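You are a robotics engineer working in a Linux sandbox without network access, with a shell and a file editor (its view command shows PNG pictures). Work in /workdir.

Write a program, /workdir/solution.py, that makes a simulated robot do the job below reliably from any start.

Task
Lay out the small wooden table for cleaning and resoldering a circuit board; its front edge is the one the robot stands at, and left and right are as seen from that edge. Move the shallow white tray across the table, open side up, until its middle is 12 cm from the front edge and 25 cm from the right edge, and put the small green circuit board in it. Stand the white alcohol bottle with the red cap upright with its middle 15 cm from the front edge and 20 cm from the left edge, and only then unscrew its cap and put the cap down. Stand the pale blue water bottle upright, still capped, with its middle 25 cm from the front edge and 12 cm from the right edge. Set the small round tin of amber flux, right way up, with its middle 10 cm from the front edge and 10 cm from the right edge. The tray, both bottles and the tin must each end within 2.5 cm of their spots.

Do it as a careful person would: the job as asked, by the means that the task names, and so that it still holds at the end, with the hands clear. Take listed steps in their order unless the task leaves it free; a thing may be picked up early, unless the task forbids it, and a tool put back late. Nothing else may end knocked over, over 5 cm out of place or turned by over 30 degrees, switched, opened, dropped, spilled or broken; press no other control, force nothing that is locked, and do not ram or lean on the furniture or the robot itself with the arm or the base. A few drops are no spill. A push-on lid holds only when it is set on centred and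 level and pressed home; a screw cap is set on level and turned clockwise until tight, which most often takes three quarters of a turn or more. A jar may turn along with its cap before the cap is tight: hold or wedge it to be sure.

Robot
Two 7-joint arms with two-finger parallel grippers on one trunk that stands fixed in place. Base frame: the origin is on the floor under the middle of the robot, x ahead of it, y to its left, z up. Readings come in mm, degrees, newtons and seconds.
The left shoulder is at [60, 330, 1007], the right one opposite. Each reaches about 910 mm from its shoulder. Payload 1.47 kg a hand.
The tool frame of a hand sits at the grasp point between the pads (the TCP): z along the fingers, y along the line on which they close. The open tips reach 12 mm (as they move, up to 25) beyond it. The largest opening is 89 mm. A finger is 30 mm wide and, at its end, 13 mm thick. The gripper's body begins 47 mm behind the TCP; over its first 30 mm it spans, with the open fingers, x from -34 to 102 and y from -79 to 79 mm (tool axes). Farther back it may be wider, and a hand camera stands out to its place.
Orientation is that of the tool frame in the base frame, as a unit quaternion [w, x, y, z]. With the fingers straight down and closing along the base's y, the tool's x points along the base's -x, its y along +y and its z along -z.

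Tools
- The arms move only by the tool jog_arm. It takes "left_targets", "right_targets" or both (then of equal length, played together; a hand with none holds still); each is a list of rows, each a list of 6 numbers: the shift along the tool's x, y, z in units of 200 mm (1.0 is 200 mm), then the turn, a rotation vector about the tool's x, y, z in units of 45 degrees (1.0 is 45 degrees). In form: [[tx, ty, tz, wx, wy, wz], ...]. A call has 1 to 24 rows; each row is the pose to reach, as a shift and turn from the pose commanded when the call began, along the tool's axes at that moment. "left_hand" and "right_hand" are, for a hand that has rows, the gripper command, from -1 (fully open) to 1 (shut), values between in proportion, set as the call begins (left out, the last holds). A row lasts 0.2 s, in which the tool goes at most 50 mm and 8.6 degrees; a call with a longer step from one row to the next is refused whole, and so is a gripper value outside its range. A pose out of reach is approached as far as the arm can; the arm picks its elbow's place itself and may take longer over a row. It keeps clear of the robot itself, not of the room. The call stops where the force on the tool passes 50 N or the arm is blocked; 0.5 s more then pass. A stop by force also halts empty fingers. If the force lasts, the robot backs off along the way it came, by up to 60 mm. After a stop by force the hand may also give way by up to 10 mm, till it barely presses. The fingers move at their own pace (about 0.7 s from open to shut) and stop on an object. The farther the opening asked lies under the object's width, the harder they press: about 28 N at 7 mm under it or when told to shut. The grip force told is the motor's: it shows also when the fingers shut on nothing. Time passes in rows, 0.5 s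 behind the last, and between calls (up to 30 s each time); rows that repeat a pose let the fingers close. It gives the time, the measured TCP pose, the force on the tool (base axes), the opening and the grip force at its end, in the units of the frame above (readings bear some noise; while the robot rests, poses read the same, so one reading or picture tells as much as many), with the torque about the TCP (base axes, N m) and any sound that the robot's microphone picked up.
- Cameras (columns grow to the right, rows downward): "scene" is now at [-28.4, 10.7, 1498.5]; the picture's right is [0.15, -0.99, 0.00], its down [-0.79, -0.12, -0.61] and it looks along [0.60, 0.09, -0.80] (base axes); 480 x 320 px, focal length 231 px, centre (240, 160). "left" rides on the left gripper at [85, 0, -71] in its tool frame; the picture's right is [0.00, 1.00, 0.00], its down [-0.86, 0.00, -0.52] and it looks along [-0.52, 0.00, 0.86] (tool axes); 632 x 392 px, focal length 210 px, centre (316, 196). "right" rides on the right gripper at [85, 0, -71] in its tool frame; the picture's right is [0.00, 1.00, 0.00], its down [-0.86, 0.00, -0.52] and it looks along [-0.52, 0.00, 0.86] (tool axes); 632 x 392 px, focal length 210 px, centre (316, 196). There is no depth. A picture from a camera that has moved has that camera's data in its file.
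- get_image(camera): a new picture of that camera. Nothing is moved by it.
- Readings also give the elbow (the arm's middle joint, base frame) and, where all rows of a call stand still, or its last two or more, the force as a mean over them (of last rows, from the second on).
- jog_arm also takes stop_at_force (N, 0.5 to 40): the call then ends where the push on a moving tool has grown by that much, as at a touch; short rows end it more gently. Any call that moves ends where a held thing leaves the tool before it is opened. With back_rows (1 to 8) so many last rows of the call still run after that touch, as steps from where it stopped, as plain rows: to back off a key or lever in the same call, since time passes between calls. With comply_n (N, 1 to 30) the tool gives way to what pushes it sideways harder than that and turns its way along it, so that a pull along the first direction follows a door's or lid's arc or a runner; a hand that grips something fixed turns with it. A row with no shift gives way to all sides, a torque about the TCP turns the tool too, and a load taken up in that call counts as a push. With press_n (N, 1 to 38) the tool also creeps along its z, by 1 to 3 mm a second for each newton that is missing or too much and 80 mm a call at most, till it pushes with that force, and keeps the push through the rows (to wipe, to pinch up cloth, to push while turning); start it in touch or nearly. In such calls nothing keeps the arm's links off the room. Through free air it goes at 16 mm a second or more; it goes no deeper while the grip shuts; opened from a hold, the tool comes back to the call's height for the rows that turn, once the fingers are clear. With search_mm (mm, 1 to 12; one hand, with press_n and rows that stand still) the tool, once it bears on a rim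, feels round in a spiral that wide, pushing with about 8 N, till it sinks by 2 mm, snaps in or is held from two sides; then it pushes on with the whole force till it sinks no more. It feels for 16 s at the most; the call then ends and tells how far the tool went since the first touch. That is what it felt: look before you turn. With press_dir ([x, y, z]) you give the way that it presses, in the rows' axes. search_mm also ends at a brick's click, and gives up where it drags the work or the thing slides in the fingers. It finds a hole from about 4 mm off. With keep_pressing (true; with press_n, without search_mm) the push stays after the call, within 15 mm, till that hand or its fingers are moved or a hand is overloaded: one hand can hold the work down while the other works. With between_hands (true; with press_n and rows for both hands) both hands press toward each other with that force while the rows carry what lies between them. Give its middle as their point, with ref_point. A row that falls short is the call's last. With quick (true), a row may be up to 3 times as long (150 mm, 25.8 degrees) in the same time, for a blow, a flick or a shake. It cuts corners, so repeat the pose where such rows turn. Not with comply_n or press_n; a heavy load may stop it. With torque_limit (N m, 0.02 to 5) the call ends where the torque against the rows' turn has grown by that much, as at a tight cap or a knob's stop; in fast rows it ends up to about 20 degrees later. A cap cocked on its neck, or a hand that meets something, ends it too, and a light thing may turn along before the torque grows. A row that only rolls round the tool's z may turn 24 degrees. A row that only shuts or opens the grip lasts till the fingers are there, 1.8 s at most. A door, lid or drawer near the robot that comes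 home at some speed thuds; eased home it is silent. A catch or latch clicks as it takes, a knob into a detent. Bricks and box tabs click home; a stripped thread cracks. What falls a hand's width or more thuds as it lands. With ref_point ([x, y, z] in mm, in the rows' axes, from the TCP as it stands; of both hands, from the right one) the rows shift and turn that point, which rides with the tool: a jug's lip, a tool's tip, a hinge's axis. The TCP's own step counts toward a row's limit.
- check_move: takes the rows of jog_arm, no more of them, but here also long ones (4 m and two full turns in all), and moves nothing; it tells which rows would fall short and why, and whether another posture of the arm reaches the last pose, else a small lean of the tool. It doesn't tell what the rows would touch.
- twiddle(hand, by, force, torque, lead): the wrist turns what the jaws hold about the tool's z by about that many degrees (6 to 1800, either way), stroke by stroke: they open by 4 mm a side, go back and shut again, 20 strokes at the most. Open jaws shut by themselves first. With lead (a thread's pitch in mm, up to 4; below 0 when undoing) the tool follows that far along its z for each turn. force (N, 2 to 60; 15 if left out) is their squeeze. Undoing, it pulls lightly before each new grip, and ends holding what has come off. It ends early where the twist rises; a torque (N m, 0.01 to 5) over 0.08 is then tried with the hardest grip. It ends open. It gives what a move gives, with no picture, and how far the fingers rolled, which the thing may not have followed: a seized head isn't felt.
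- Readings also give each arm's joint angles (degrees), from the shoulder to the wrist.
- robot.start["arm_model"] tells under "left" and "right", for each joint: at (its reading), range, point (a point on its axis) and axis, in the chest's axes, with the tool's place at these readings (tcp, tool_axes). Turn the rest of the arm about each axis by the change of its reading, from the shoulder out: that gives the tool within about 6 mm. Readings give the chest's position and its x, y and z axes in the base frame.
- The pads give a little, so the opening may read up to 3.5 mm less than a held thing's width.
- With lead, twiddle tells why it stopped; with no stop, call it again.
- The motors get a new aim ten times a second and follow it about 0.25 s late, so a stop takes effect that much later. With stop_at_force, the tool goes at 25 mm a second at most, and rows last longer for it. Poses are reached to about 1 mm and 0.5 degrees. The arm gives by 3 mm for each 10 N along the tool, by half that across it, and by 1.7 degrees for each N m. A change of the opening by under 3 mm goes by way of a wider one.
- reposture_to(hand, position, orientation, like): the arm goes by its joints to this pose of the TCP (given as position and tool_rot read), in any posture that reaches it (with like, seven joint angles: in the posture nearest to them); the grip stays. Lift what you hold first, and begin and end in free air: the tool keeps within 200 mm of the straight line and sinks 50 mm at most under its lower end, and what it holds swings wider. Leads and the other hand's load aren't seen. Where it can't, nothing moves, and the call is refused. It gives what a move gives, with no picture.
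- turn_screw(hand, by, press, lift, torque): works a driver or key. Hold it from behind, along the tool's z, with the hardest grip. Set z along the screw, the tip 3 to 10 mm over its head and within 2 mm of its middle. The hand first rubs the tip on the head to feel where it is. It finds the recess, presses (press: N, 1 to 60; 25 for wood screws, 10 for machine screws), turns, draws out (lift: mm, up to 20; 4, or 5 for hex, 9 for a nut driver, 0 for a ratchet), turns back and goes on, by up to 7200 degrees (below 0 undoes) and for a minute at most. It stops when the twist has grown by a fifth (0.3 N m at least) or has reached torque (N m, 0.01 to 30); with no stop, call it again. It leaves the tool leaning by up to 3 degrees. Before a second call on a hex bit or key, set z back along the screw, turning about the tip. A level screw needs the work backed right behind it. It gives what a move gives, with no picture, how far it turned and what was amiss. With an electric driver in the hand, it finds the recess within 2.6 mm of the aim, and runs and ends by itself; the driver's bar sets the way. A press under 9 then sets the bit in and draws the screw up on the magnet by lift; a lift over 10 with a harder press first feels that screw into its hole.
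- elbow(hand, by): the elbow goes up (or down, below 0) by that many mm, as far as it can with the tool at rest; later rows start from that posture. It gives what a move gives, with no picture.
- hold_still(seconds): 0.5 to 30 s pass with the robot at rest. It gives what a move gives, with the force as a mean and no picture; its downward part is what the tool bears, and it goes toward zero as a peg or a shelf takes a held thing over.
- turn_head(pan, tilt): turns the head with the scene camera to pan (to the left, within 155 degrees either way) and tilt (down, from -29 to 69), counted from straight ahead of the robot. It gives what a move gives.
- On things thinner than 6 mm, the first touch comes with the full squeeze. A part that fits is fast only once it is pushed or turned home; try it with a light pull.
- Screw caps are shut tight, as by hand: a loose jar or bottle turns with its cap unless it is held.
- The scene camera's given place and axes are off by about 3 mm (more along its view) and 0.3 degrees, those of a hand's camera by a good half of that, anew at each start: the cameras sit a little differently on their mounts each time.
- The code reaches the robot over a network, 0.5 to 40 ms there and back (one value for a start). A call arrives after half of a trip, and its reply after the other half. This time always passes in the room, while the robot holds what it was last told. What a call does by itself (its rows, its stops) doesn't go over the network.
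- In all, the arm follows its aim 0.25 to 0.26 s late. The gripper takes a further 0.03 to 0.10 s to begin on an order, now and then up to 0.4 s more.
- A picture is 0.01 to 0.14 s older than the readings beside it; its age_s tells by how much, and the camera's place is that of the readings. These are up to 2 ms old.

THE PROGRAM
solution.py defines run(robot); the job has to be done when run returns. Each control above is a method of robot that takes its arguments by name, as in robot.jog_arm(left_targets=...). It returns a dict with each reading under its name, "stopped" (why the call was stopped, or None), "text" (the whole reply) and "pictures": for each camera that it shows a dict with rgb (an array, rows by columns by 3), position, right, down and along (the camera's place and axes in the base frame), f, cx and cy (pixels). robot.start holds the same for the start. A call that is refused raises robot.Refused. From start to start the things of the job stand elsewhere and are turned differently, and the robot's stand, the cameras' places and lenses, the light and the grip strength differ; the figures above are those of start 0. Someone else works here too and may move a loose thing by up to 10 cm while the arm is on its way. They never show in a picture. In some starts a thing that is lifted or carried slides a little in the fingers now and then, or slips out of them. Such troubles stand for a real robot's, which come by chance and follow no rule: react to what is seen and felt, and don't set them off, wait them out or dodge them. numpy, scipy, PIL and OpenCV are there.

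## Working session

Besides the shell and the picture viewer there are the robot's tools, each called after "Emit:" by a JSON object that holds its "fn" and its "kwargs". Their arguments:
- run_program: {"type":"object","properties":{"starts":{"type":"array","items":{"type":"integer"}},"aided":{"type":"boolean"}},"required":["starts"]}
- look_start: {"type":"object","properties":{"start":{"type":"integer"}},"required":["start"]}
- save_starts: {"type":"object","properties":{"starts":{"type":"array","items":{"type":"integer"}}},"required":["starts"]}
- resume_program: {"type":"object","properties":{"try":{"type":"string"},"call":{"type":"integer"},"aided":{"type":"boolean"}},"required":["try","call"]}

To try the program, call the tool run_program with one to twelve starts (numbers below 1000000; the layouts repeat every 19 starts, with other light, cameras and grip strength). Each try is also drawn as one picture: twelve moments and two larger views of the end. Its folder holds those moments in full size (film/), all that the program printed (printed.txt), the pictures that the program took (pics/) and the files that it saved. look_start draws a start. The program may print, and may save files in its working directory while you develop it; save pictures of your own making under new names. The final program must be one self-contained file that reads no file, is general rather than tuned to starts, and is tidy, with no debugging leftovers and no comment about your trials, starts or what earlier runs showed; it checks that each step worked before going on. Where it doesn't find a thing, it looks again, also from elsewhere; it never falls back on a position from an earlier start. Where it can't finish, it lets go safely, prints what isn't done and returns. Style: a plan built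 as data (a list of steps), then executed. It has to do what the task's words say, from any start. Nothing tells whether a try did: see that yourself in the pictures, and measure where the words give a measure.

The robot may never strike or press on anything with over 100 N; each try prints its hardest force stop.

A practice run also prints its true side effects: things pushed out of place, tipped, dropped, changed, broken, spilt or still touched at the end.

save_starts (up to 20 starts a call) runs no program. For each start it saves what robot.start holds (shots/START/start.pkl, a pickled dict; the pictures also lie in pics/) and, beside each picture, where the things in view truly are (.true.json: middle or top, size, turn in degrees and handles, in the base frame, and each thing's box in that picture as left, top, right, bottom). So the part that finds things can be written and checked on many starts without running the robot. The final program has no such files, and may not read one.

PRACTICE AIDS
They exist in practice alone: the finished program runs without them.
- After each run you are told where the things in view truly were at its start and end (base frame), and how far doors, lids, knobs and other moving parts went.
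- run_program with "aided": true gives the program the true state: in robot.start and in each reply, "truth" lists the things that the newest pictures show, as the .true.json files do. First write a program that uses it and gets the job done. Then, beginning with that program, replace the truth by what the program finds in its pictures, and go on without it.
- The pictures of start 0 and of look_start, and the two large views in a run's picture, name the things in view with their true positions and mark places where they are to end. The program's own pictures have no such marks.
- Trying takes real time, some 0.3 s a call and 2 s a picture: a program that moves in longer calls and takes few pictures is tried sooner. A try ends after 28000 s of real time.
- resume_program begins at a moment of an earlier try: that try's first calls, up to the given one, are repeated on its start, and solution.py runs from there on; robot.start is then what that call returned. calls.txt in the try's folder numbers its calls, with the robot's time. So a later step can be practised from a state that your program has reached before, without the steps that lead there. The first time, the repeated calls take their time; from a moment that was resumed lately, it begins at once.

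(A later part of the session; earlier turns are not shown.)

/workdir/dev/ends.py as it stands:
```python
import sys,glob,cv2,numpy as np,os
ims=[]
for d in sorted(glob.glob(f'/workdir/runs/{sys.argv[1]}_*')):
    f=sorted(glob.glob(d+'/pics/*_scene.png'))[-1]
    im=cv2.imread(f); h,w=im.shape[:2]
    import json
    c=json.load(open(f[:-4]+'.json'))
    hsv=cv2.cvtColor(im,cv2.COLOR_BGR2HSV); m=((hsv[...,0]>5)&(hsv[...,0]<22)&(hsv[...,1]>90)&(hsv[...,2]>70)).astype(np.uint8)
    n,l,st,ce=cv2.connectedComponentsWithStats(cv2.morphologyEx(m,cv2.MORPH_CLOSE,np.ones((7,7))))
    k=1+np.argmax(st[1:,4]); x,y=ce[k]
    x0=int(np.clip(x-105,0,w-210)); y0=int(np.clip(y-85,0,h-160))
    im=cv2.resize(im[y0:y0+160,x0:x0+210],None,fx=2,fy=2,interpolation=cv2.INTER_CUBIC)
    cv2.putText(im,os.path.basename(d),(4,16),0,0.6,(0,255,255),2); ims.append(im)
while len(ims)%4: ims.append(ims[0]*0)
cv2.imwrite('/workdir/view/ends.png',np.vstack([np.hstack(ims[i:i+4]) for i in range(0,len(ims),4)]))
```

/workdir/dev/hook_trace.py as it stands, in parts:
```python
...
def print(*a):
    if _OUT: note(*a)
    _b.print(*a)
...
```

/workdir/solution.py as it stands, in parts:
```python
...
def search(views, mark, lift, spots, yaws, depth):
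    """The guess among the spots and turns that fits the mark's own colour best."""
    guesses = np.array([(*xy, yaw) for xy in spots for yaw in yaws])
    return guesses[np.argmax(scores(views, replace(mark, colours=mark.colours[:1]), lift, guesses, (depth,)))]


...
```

View /workdir/view/endsf0.png

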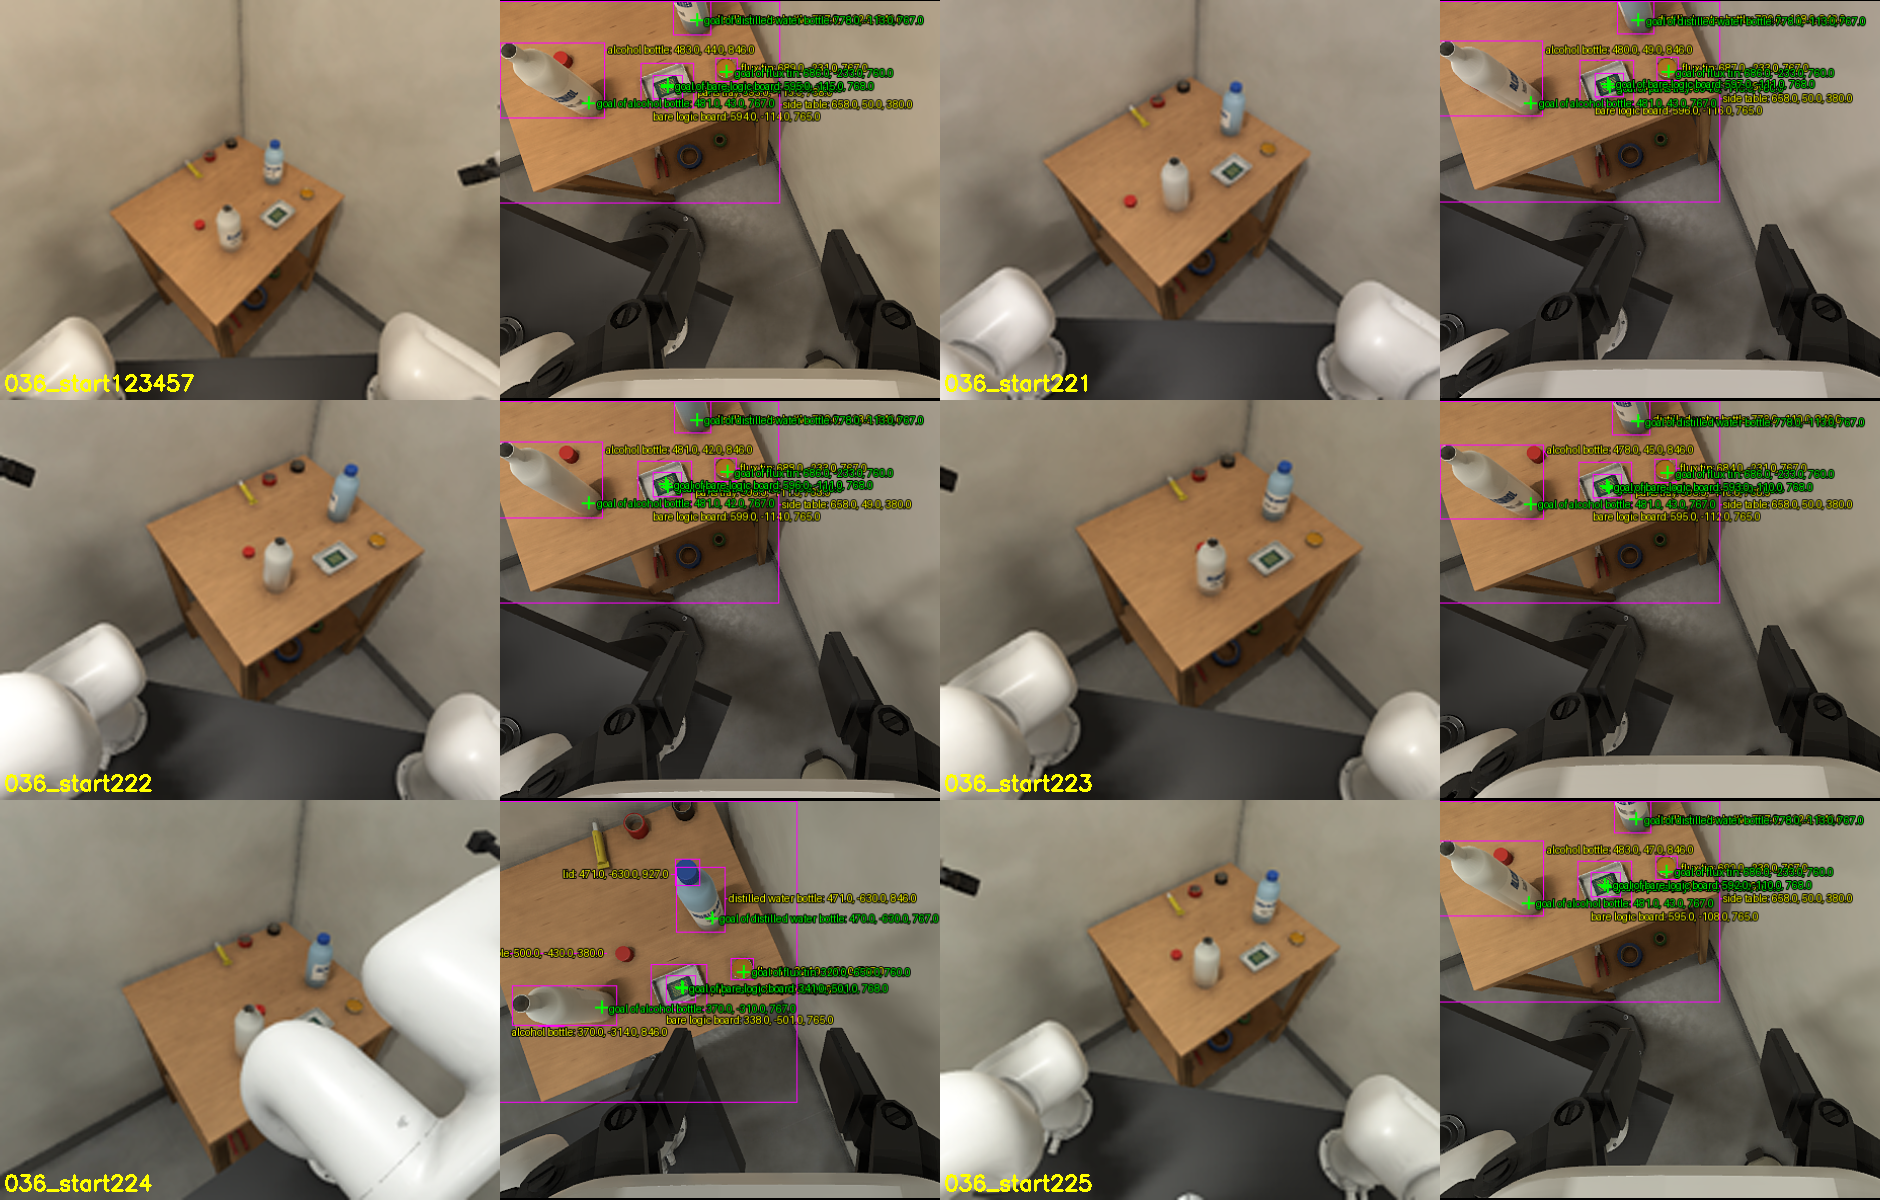

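View /workdir/view/endsf1.png

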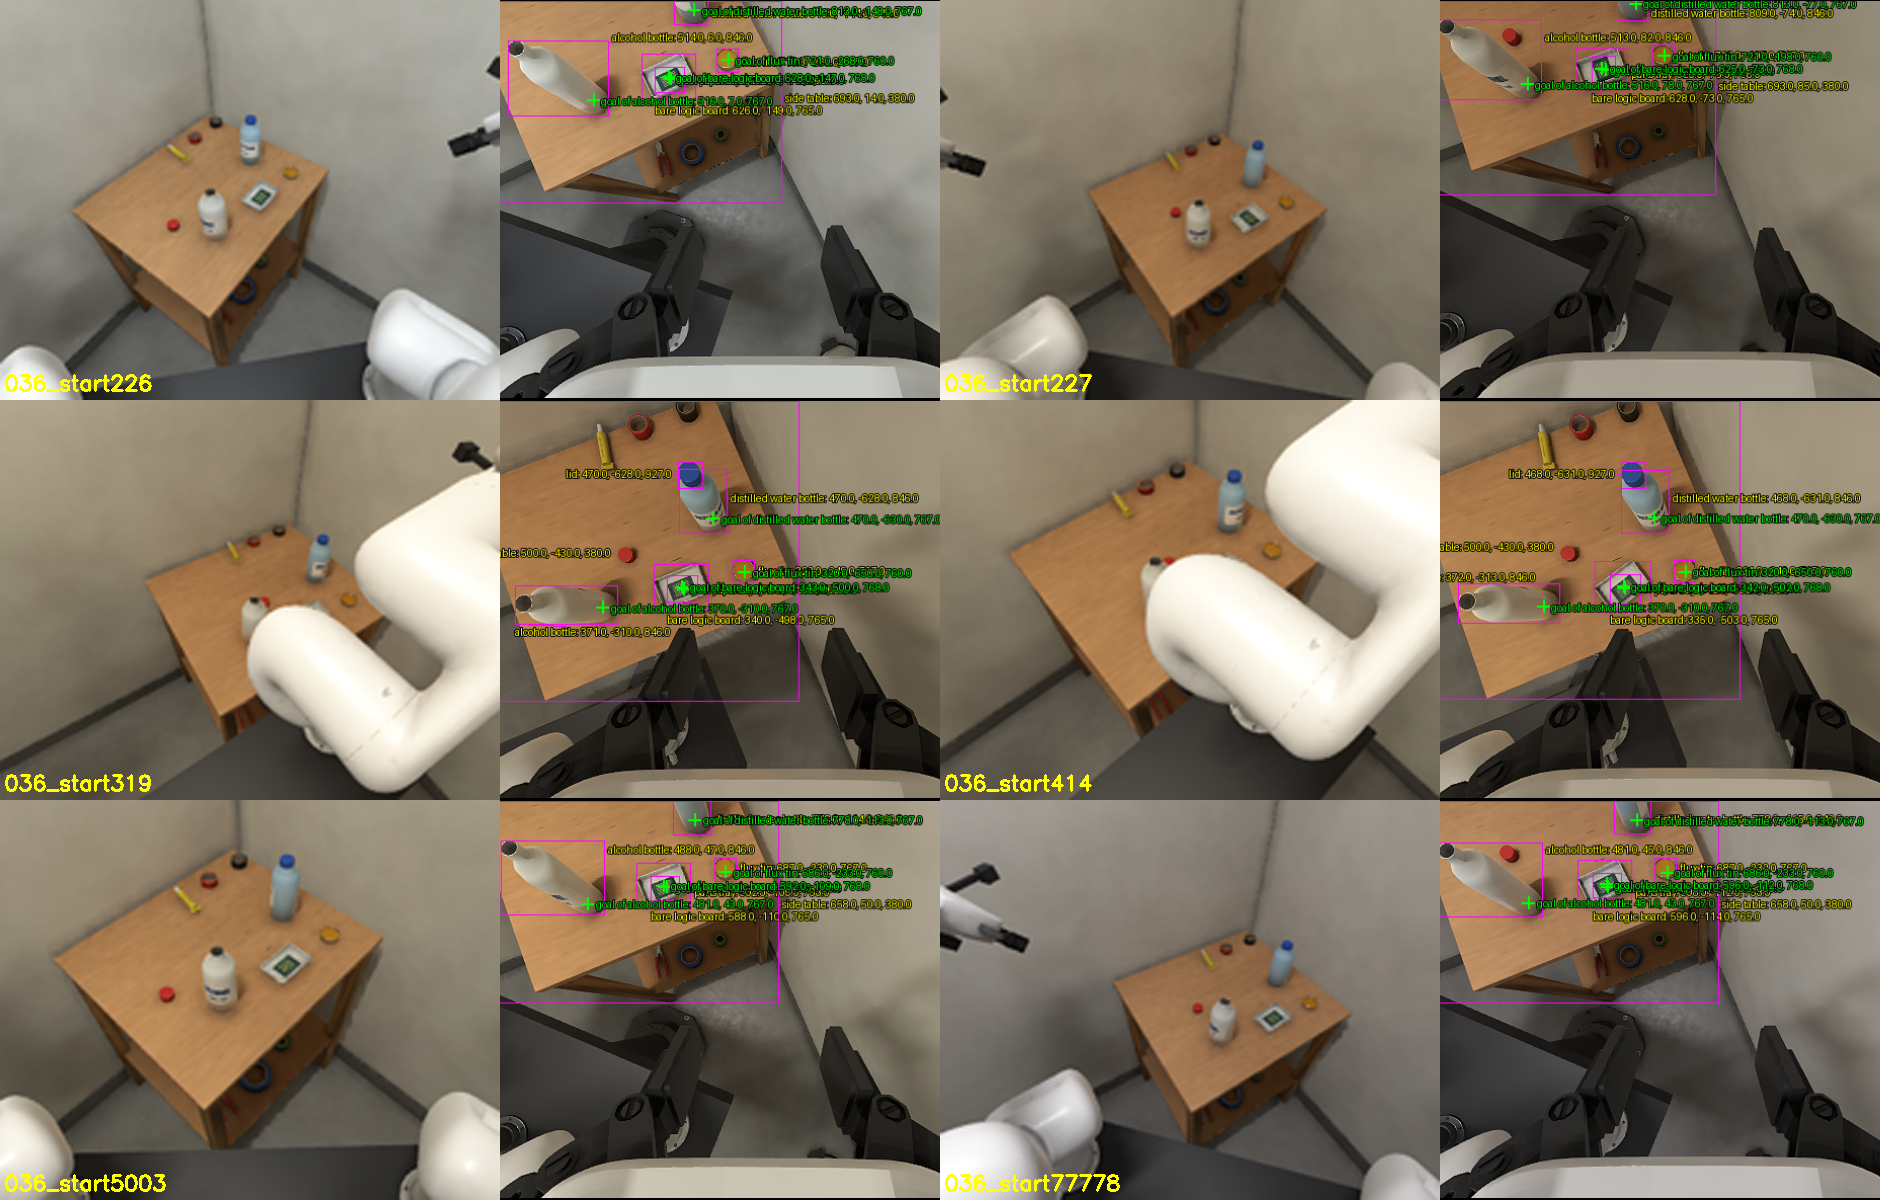

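Emit:
{"fn": "run_program", "kwargs": {"starts": [1001,2003,3007,4010,6011,7013,8017,9019,10024,20028,30031,40037]}}

```text
start 1001: the program ran to its end; ended at 250 s after 173 calls; force stops 0; side effects: none; picture: runs/037_start1001/film.png
truly, at the start (base frame, mm): parts tray middle [684.0, 206.0, 768.0], turned -45.0 degrees; side table top [629.0, -177.0, 760.0], turned -45.0 degrees; bare logic board middle [556.0, 66.0, 761.0], turned 8.0 degrees; alcohol bottle middle [449.0, 238.0, 846.0], turned -102.0 degrees; side table middle [658.0, 49.0, 380.0], turned -45.0 degrees; distilled water bottle middle [722.0, 9.0, 846.0], turned -105.0 degrees; flux tin middle [375.0, 139.0, 767.0], turned -18.0 degrees; lid middle [449.0, 238.0, 927.0], turned -102.0 degrees; lid middle [722.0, 9.0, 927.0], turned -105.0 degrees
truly, at the end (base frame, mm): parts tray middle [592.0, -114.0, 768.0], turned -45.0 degrees; side table top [629.0, -177.0, 760.0], turned -45.0 degrees; bare logic board middle [594.0, -116.0, 765.0], turned -45.0 degrees; alcohol bottle middle [480.0, 42.0, 846.0], turned -117.0 degrees; side table middle [658.0, 49.0, 380.0], turned -45.0 degrees; distilled water bottle middle [777.0, -111.0, 846.0], turned -120.0 degrees; flux tin middle [688.0, -232.0, 767.0], turned -79.0 degrees
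the table is laid out

start 2003: the program ran to its end; ended at 273 s after 217 calls; force stops 0; side effects: none; picture: runs/037_start2003/film.png
truly, at the start (base frame, mm): parts tray middle [492.0, -27.0, 768.0], turned -45.0 degrees; side table top [629.0, -177.0, 760.0], turned -45.0 degrees; bare logic board middle [462.0, -80.0, 761.0], turned -45.0 degrees; alcohol bottle middle [504.0, 155.0, 846.0], turned 91.0 degrees; side table middle [658.0, 50.0, 380.0], turned -45.0 degrees; distilled water bottle middle [844.0, -69.0, 846.0], turned 109.0 degrees; flux tin middle [371.0, 15.0, 767.0], turned -40.0 degrees; lid middle [504.0, 155.0, 927.0], turned 91.0 degrees
truly, at the end (base frame, mm): parts tray middle [595.0, -114.0, 768.0], turned -44.0 degrees; side table top [629.0, -177.0, 760.0], turned -45.0 degrees; bare logic board middle [595.0, -115.0, 765.0], turned -45.0 degrees; alcohol bottle middle [482.0, 43.0, 846.0], turned 75.0 degrees; side table middle [658.0, 50.0, 380.0], turned -45.0 degrees; distilled water bottle middle [779.0, -112.0, 846.0], turned 110.0 degrees; flux tin middle [688.0, -232.0, 767.0], turned -91.0 degrees
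set the alcohol bottle on its spot: the left arm was stopped in row 9 (left hand): the held thing left the tool; the commanded pose is now the measured one
set the tin on its spot: the right arm was stopped in row 9 (right hand): the held thing left the tool; the commanded pose is now the measured one
the table is laid out

start 3007: the program ran to its end; ended at 242 s after 173 calls; force stops 0; side effects: none; picture: runs/037_start3007/film.png
truly, at the start (base frame, mm): parts tray middle [520.0, 11.0, 768.0], turned -45.0 degrees; side table top [629.0, -177.0, 760.0], turned -45.0 degrees; bare logic board middle [482.0, -80.0, 761.0], turned -158.0 degrees; alcohol bottle middle [562.0, 229.0, 846.0], turned -161.0 degrees; side table middle [658.0, 50.0, 380.0], turned -45.0 degrees; distilled water bottle middle [749.0, 70.0, 846.0], turned -44.0 degrees; flux tin middle [425.0, 196.0, 767.0], turned 49.0 degrees; lid middle [562.0, 229.0, 927.0], turned -161.0 degrees; lid middle [749.0, 70.0, 927.0], turned -44.0 degrees
truly, at the end (base frame, mm): parts tray middle [592.0, -110.0, 768.0], turned -45.0 degrees; side table top [629.0, -177.0, 760.0], turned -45.0 degrees; bare logic board middle [592.0, -109.0, 765.0], turned 135.0 degrees; alcohol bottle middle [480.0, 42.0, 846.0], turned -175.0 degrees; side table middle [658.0, 50.0, 380.0], turned -45.0 degrees; distilled water bottle middle [778.0, -110.0, 846.0], turned -60.0 degrees; flux tin middle [683.0, -231.0, 767.0], turned 4.0 degrees
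the table is laid out

start 4010: the program ran to its end; ended at 249 s after 174 calls; force stops 0; side effects: none; picture: runs/037_start4010/film.png
truly, at the start (base frame, mm): parts tray middle [689.0, 116.0, 768.0], turned -45.0 degrees; side table top [665.0, -212.0, 760.0], turned -45.0 degrees; bare logic board middle [503.0, -119.0, 761.0], turned 28.0 degrees; alcohol bottle middle [521.0, 72.0, 846.0], turned 113.0 degrees; side table middle [693.0, 14.0, 380.0], turned -45.0 degrees; distilled water bottle middle [865.0, -190.0, 846.0], turned -21.0 degrees; flux tin middle [326.0, 21.0, 767.0], turned -83.0 degrees; lid middle [521.0, 72.0, 927.0], turned 113.0 degrees
truly, at the end (base frame, mm): parts tray middle [628.0, -147.0, 768.0], turned -44.0 degrees; side table top [665.0, -212.0, 760.0], turned -45.0 degrees; bare logic board middle [629.0, -144.0, 765.0], turned 135.0 degrees; alcohol bottle middle [515.0, 11.0, 846.0], turned 114.0 degrees; side table middle [693.0, 14.0, 380.0], turned -45.0 degrees; distilled water bottle middle [813.0, -148.0, 846.0], turned -6.0 degrees; flux tin middle [721.0, -268.0, 767.0], turned -132.0 degrees
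the table is laid out

start 6011: the program ran to its end; ended at 282 s after 221 calls; force stops 0; side effects: none; picture: runs/037_start6011/film.png
truly, at the start (base frame, mm): parts tray middle [599.0, 18.0, 768.0], turned -45.0 degrees; side table top [665.0, -212.0, 760.0], turned -45.0 degrees; bare logic board middle [446.0, -92.0, 761.0], turned -29.0 degrees; alcohol bottle middle [510.0, -27.0, 846.0], turned -37.0 degrees; side table middle [693.0, 14.0, 380.0], turned -45.0 degrees; distilled water bottle middle [845.0, -167.0, 846.0], turned 152.0 degrees; flux tin middle [405.0, 93.0, 767.0], turned 110.0 degrees; lid middle [510.0, -27.0, 927.0], turned -37.0 degrees
truly, at the end (base frame, mm): parts tray middle [627.0, -143.0, 768.0], turned -45.0 degrees; side table top [665.0, -212.0, 760.0], turned -45.0 degrees; bare logic board middle [625.0, -142.0, 765.0], turned 45.0 degrees; alcohol bottle middle [512.0, 9.0, 846.0], turned -38.0 degrees; side table middle [693.0, 14.0, 380.0], turned -45.0 degrees; distilled water bottle middle [812.0, -149.0, 846.0], turned 152.0 degrees; flux tin middle [721.0, -270.0, 767.0], turned 76.0 degrees
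set the tray on its spot: there is no room to take the tray
put the board in the tray: the board is not where it was
the table is laid out

start 7013: the program ran to its end; ended at 240 s after 177 calls; force stops 0; side effects: none; picture: runs/037_start7013/film.png
truly, at the start (base frame, mm): parts tray middle [500.0, 52.0, 768.0], turned -45.0 degrees; side table top [629.0, -177.0, 760.0], turned -45.0 degrees; bare logic board middle [417.0, -50.0, 761.0], turned -32.0 degrees; alcohol bottle middle [473.0, 224.0, 846.0], turned 178.0 degrees; side table middle [658.0, 50.0, 380.0], turned -45.0 degrees; distilled water bottle middle [639.0, 186.0, 846.0], turned -38.0 degrees; flux tin middle [379.0, 93.0, 767.0], turned 61.0 degrees; lid middle [473.0, 224.0, 927.0], turned 178.0 degrees; lid middle [639.0, 186.0, 927.0], turned -38.0 degrees
truly, at the end (base frame, mm): parts tray middle [593.0, -114.0, 768.0], turned -45.0 degrees; side table top [629.0, -177.0, 760.0], turned -45.0 degrees; bare logic board middle [593.0, -115.0, 765.0], turned -46.0 degrees; alcohol bottle middle [476.0, 39.0, 846.0], turned 164.0 degrees; side table middle [658.0, 50.0, 380.0], turned -45.0 degrees; distilled water bottle middle [778.0, -112.0, 846.0], turned -68.0 degrees; flux tin middle [684.0, -234.0, 767.0], turned 46.0 degrees
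the table is laid out

start 8017: the program ran to its end; ended at 262 s after 200 calls; force stops 0; side effects: none; picture: runs/037_start8017/film.png
truly, at the start (base frame, mm): parts tray middle [684.0, 193.0, 768.0], turned -45.0 degrees; side table top [665.0, -141.0, 760.0], turned -45.0 degrees; bare logic board middle [605.0, 108.0, 761.0], turned -43.0 degrees; alcohol bottle middle [507.0, 168.0, 846.0], turned 22.0 degrees; side table middle [693.0, 85.0, 380.0], turned -45.0 degrees; distilled water bottle middle [846.0, 18.0, 846.0], turned 180.0 degrees; flux tin middle [312.0, 107.0, 767.0], turned 92.0 degrees; lid middle [507.0, 168.0, 927.0], turned 22.0 degrees
truly, at the end (base frame, mm): parts tray middle [633.0, -75.0, 768.0], turned -45.0 degrees; side table top [665.0, -141.0, 760.0], turned -45.0 degrees; bare logic board middle [634.0, -70.0, 765.0], turned -135.0 degrees; alcohol bottle middle [516.0, 85.0, 846.0], turned 11.0 degrees; side table middle [693.0, 85.0, 380.0], turned -45.0 degrees; distilled water bottle middle [813.0, -73.0, 846.0], turned 164.0 degrees; flux tin middle [722.0, -198.0, 767.0], turned 52.0 degrees
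set the alcohol bottle on its spot: the left arm was stopped in row 6 (left hand): the held thing left the tool; the commanded pose is now the measured one
the table is laid out

start 9019: the program ran to its end; ended at 265 s after 195 calls; force stops 0; side effects: none; picture: runs/037_start9019/film.png
truly, at the start (base frame, mm): parts tray middle [684.0, 206.0, 768.0], turned -45.0 degrees; side table top [629.0, -177.0, 760.0], turned -45.0 degrees; bare logic board middle [556.0, 66.0, 761.0], turned 8.0 degrees; alcohol bottle middle [449.0, 238.0, 846.0], turned -102.0 degrees; side table middle [658.0, 49.0, 380.0], turned -45.0 degrees; distilled water bottle middle [722.0, 9.0, 846.0], turned -105.0 degrees; flux tin middle [375.0, 139.0, 767.0], turned -18.0 degrees; lid middle [449.0, 238.0, 927.0], turned -102.0 degrees; lid middle [722.0, 9.0, 927.0], turned -105.0 degrees
truly, at the end (base frame, mm): parts tray middle [591.0, -111.0, 768.0], turned -45.0 degrees; side table top [629.0, -177.0, 760.0], turned -45.0 degrees; bare logic board middle [588.0, -114.0, 765.0], turned -44.0 degrees; alcohol bottle middle [473.0, 49.0, 846.0], turned -115.0 degrees; side table middle [658.0, 49.0, 380.0], turned -45.0 degrees; distilled water bottle middle [778.0, -115.0, 846.0], turned -120.0 degrees; flux tin middle [682.0, -233.0, 767.0], turned -79.0 degrees
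put the board in the tray: the board is not where it was
the table is laid out

start 10024: the program ran to its end; ended at 286 s after 230 calls; force stops 0; side effects: none; picture: runs/037_start10024/film.png
truly, at the start (base frame, mm): parts tray middle [575.0, -19.0, 768.0], turned -45.0 degrees; side table top [629.0, -177.0, 760.0], turned -45.0 degrees; bare logic board middle [488.0, -74.0, 761.0], turned 83.0 degrees; alcohol bottle middle [610.0, 146.0, 846.0], turned -42.0 degrees; side table middle [658.0, 49.0, 380.0], turned -45.0 degrees; distilled water bottle middle [890.0, -45.0, 846.0], turned 151.0 degrees; flux tin middle [359.0, 78.0, 767.0], turned -137.0 degrees; lid middle [610.0, 146.0, 927.0], turned -42.0 degrees
truly, at the end (base frame, mm): parts tray middle [593.0, -113.0, 768.0], turned -45.0 degrees; side table top [629.0, -177.0, 760.0], turned -45.0 degrees; bare logic board middle [594.0, -114.0, 765.0], turned 137.0 degrees; alcohol bottle middle [477.0, 45.0, 846.0], turned -57.0 degrees; side table middle [658.0, 49.0, 380.0], turned -45.0 degrees; distilled water bottle middle [775.0, -113.0, 846.0], turned 149.0 degrees; flux tin middle [686.0, -232.0, 767.0], turned -147.0 degrees
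put the board in the tray: the right arm was stopped in row 3 (right hand): the held thing left the tool; the commanded pose is now the measured one
put the board in the tray: the right arm was stopped in row 8 (right hand): the held thing left the tool; the commanded pose is now the measured one
set the water bottle on its spot: the water bottle slipped out of the fingers
set the tin on its spot: the tin slipped out of the fingers
the table is laid out

start 20028: the program ran to its end; ended at 295 s after 234 calls; force stops 0; side effects: none; picture: runs/037_start20028/film.png
truly, at the start (base frame, mm): parts tray middle [500.0, 52.0, 768.0], turned -45.0 degrees; side table top [629.0, -177.0, 760.0], turned -45.0 degrees; bare logic board middle [416.0, -50.0, 761.0], turned -32.0 degrees; alcohol bottle middle [473.0, 224.0, 846.0], turned 178.0 degrees; side table middle [658.0, 49.0, 380.0], turned -45.0 degrees; distilled water bottle middle [639.0, 185.0, 846.0], turned -38.0 degrees; flux tin middle [379.0, 93.0, 767.0], turned 61.0 degrees; lid middle [473.0, 224.0, 927.0], turned 178.0 degrees; lid middle [639.0, 185.0, 927.0], turned -39.0 degrees
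truly, at the end (base frame, mm): parts tray middle [596.0, -113.0, 768.0], turned -45.0 degrees; side table top [629.0, -177.0, 760.0], turned -45.0 degrees; bare logic board middle [599.0, -115.0, 765.0], turned -45.0 degrees; alcohol bottle middle [479.0, 42.0, 846.0], turned 153.0 degrees; side table middle [658.0, 49.0, 380.0], turned -45.0 degrees; distilled water bottle middle [779.0, -110.0, 846.0], turned -68.0 degrees; flux tin middle [684.0, -233.0, 767.0], turned -30.0 degrees
put the board in the tray: the right arm was stopped in row 3 (right hand): the held thing left the tool; the commanded pose is now the measured one
put the board in the tray: the board is not where it was
set the alcohol bottle on its spot: the left arm was stopped in row 12 (left hand): the held thing left the tool; the commanded pose is now the measured one
the table is laid out

start 30031: the program ran to its end; ended at 231 s after 173 calls; force stops 0; side effects: none; picture: runs/037_start30031/film.png
truly, at the start (base frame, mm): parts tray middle [575.0, -19.0, 768.0], turned -45.0 degrees; side table top [629.0, -177.0, 760.0], turned -45.0 degrees; bare logic board middle [488.0, -73.0, 761.0], turned 83.0 degrees; alcohol bottle middle [610.0, 147.0, 846.0], turned -42.0 degrees; side table middle [658.0, 50.0, 380.0], turned -45.0 degrees; distilled water bottle middle [890.0, -45.0, 846.0], turned 151.0 degrees; flux tin middle [358.0, 79.0, 767.0], turned -137.0 degrees; lid middle [610.0, 147.0, 927.0], turned -42.0 degrees
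truly, at the end (base frame, mm): parts tray middle [597.0, -112.0, 768.0], turned -45.0 degrees; side table top [629.0, -177.0, 760.0], turned -45.0 degrees; bare logic board middle [595.0, -115.0, 765.0], turned 135.0 degrees; alcohol bottle middle [481.0, 45.0, 846.0], turned -57.0 degrees; side table middle [658.0, 50.0, 380.0], turned -45.0 degrees; distilled water bottle middle [779.0, -111.0, 846.0], turned 152.0 degrees; flux tin middle [686.0, -233.0, 767.0], turned -151.0 degrees
the table is laid out

start 40037: the program ran to its end; ended at 249 s after 177 calls; force stops 0; side effects: none; picture: runs/037_start40037/film.png
truly, at the start (base frame, mm): parts tray middle [656.0, 70.0, 768.0], turned -45.0 degrees; side table top [665.0, -212.0, 760.0], turned -45.0 degrees; bare logic board middle [490.0, -91.0, 761.0], turned 39.0 degrees; alcohol bottle middle [515.0, 164.0, 846.0], turned 87.0 degrees; side table middle [693.0, 14.0, 380.0], turned -45.0 degrees; distilled water bottle middle [902.0, -118.0, 846.0], turned -24.0 degrees; flux tin middle [416.0, 66.0, 767.0], turned 56.0 degrees; lid middle [515.0, 164.0, 927.0], turned 87.0 degrees
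truly, at the end (base frame, mm): parts tray middle [625.0, -142.0, 768.0], turned -46.0 degrees; side table top [665.0, -212.0, 760.0], turned -45.0 degrees; bare logic board middle [624.0, -144.0, 765.0], turned 134.0 degrees; alcohol bottle middle [514.0, 4.0, 846.0], turned 71.0 degrees; side table middle [693.0, 14.0, 380.0], turned -45.0 degrees; distilled water bottle middle [810.0, -147.0, 846.0], turned -24.0 degrees; flux tin middle [719.0, -268.0, 767.0], turned 25.0 degrees
the table is laid out
```

```bash
cd /workdir && export OMP_NUM_THREADS=1 OPENBLAS_NUM_THREADS=1 && timeout 200 python3 dev/ends.py 037; python3 - <<'E'
import numpy as np,glob,re
# true end places (table middle, yaw; tray, alcohol, water, tin), from the run reports
R={209:((658,49),(592,-114),(475,47),(772,-110),(679,-229)),210:((693,14),(629,-149),(513,9),(811,-148),(721,-265)),
211:((658,50),(596,-111),(482,51),(777,-108),(684,-229)),212:((693,85),(632,-77),(517,80),(815,-78),(725,-198)),
213:((693,14),(627,-145),(511,11),(811,-146),(723,-266)),214:((658,50),(595,-122),(479,40),(782,-115),(688,-234)),
215:((658,50),(595,-103),(483,46),(780,-112),(689,-234)),216:((693,14),(630,-150),(514,8),(811,-145),(721,-269)),
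217:((658,50),(591,-109),(477,44),(777,-118),(686,-235)),218:((658,120),(597,-40),(482,116),(778,-40),(686,-159)),
219:((658,50),(594,-113),(479,47),(771,-110),(680,-234)),220:((658,50),(594,-114),(480,46),(777,-115),(686,-234)),
221:((658,50),(597,-111),(480,49),(780,-118),(687,-233)),222:((658,49),(596,-111),(481,42),(780,-113),(688,-233)),
223:((658,50),(593,-110),(478,45),(776,-110),(684,-231)),224:((500,-430),(341,-501),(370,-314),(471,-630),(324,-652)),
225:((658,50),(592,-110),(483,47),(777,-112),(690,-230)),226:((693,14),(628,-147),(514,6),(813,-144),(716,-269)),
227:((693,85),(625,-73),(513,82),(809,-74),(718,-197)),319:((500,-430),(343,-500),(371,-310),(470,-628),(322,-649)),
414:((500,-430),(342,-502),(372,-313),(468,-631),(321,-649)),5003:((658,50),(592,-109),(488,47),(778,-114),(687,-230)),
77778:((658,50),(596,-112),(481,45),(778,-115),(687,-232)),123457:((658,50),(595,-115),(483,44),(777,-112),(689,-231)),
1001:((658,49),(592,-114),(480,42),(777,-111),(688,-232)),2003:((658,50),(595,-114),(482,43),(779,-112),(688,-232)),
3007:((658,50),(592,-110),(480,42),(778,-110),(683,-231)),4010:((693,14),(628,-147),(515,11),(813,-148),(721,-268)),
6011:((693,14),(627,-143),(512,9),(812,-149),(721,-270)),7013:((658,50),(593,-114),(476,39),(778,-112),(684,-234)),
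8017:((693,85),(633,-75),(516,85),(813,-73),(722,-198)),9019:((658,49),(591,-111),(473,49),(778,-115),(682,-233)),
10024:((658,49),(593,-113),(477,45),(775,-113),(686,-232)),20028:((658,49),(596,-113),(479,42),(779,-110),(684,-233)),
30031:((658,50),(597,-112),(481,45),(779,-111),(686,-233)),40037:((693,14),(625,-142),(514,4),(810,-147),(719,-268))}
G=np.array([(390,120),(200,150),(520,250),(540,100)],float)-(320,280)
E=[]
for s,(m,*p) in R.items():
    a=np.radians(-90 if m[0]==500 else -135+90*0)
    a=np.radians(-90) if m[0]==500 else np.radians(-45)
    # own u axis (left to right) and v axis (front to back)
    best=None
    u=np.array([np.cos(a),np.sin(a)]); v=np.array([-u[1],u[0]])
    e=np.linalg.norm(np.array(m)+G[:,:1]*u+G[:,1:]*v-np.array(p),axis=1); E.append(e)
E=np.array(E); print(len(E),'tries; max error',E.max(0).round(1),'mean',E.mean().round(1))
sl=ms=nr=0; ts=tm=tn=0
for d in glob.glob('runs/03[567]_*'):
    t=open(d+'/printed.txt').read()
    a=len(re.findall('slipped|left the tool',t)); b=len(re.findall('not where it was',t)); c=len(re.findall('no room',t))
    sl+=a; ms+=b; nr+=c; ts+=a>0; tm+=b>0; tn+=c>0
    other=[l for l in t.splitlines() if not re.search('slipped|left the tool|not where it was|no room|laid out',l)]
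    if other: print(d,other)
print('slips',sl,'in',ts,'| not where it was',ms,'in',tm,'| no room',nr,'in',tn)
E
cmp solution.py runs/037_start1001/solution.py && echo same
```

```text
36 tries; max error [ 9.7 10.8  7.7  8.7] mean 3.3
slips 18 in 10 | not where it was 8 in 8 | no room 4 in 4
same
```

View /workdir/view/ends.png

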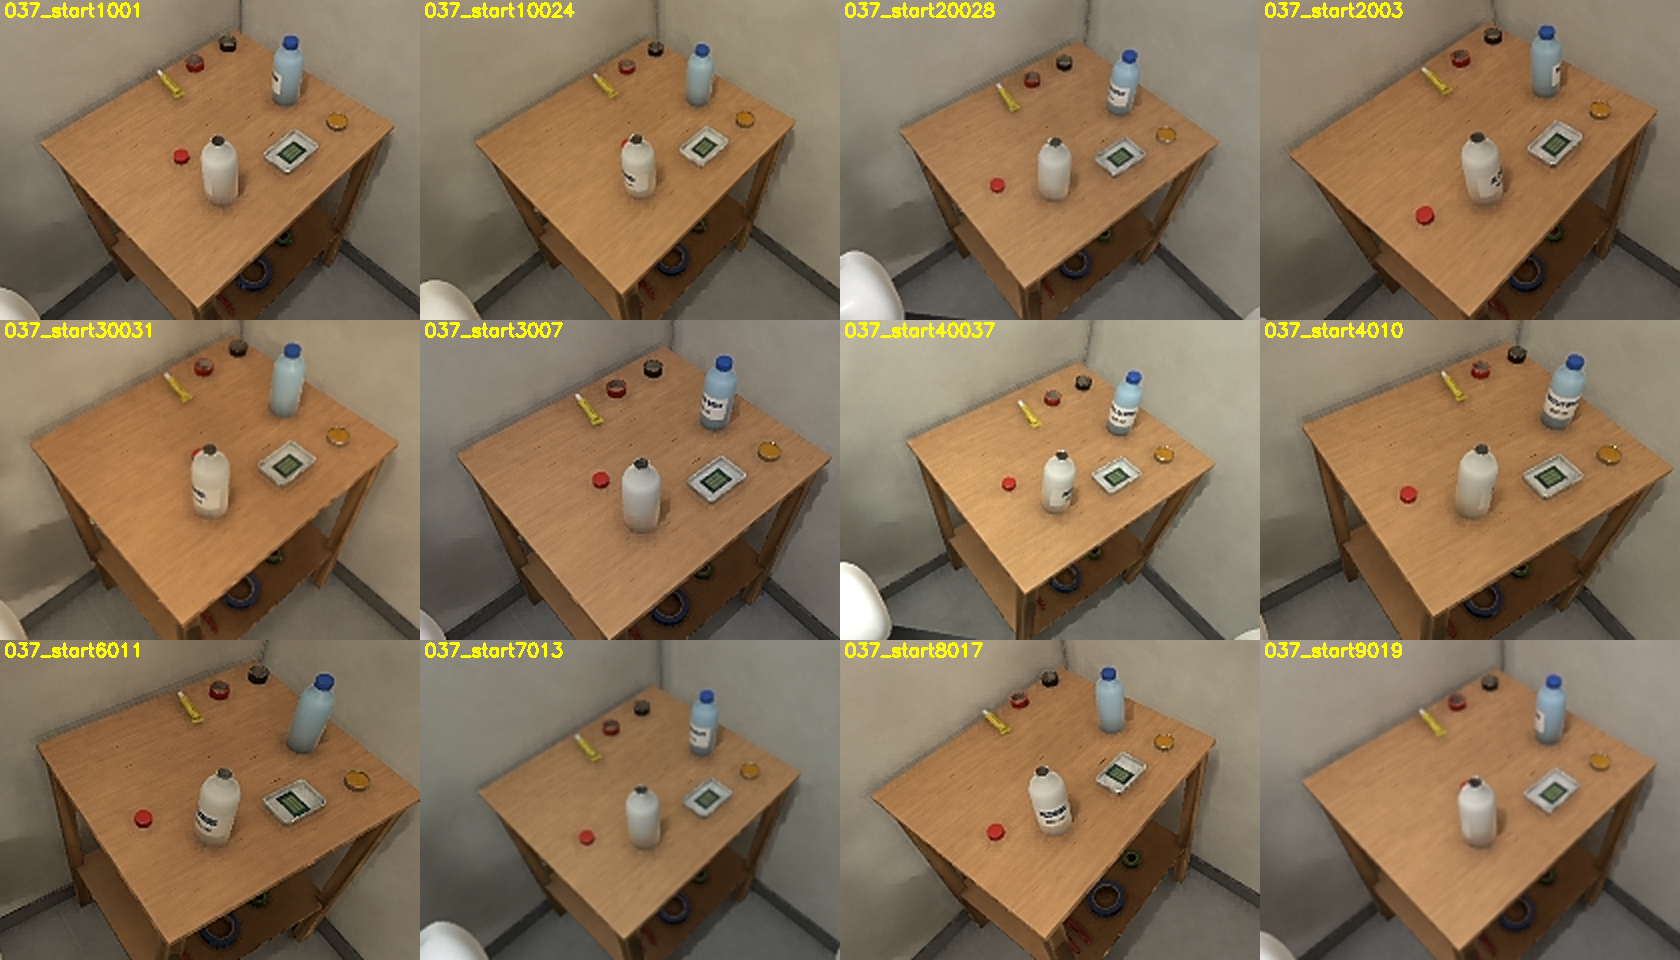

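```bash
cd /workdir && python3 - <<'E'
import cv2,glob,numpy as np
ims=[]
for s in (10024,30031,9019):
    f=sorted(glob.glob(f'runs/037_start{s}/pics/*_right.png'))[-1]
    im=cv2.resize(cv2.imread(f)[0:200,40:360],None,fx=1.8,fy=1.8,interpolation=cv2.INTER_CUBIC)
    cv2.putText(im,str(s),(4,350),0,0.8,(0,255,255),2); ims.append(im)
cv2.imwrite('view/caps.png',np.hstack(ims))
E
```

```text
(no output)
```

View /workdir/view/caps.png

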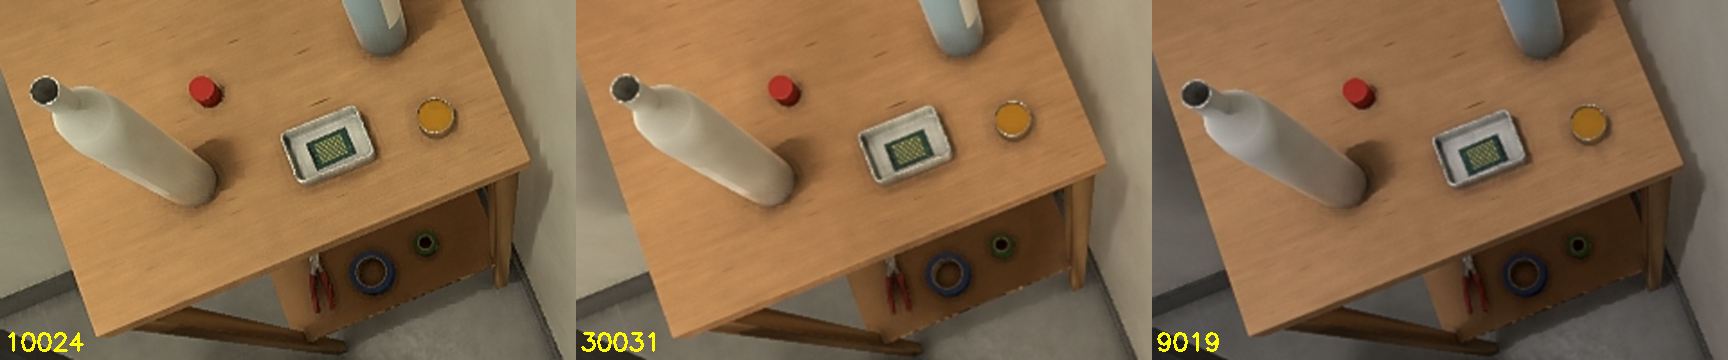

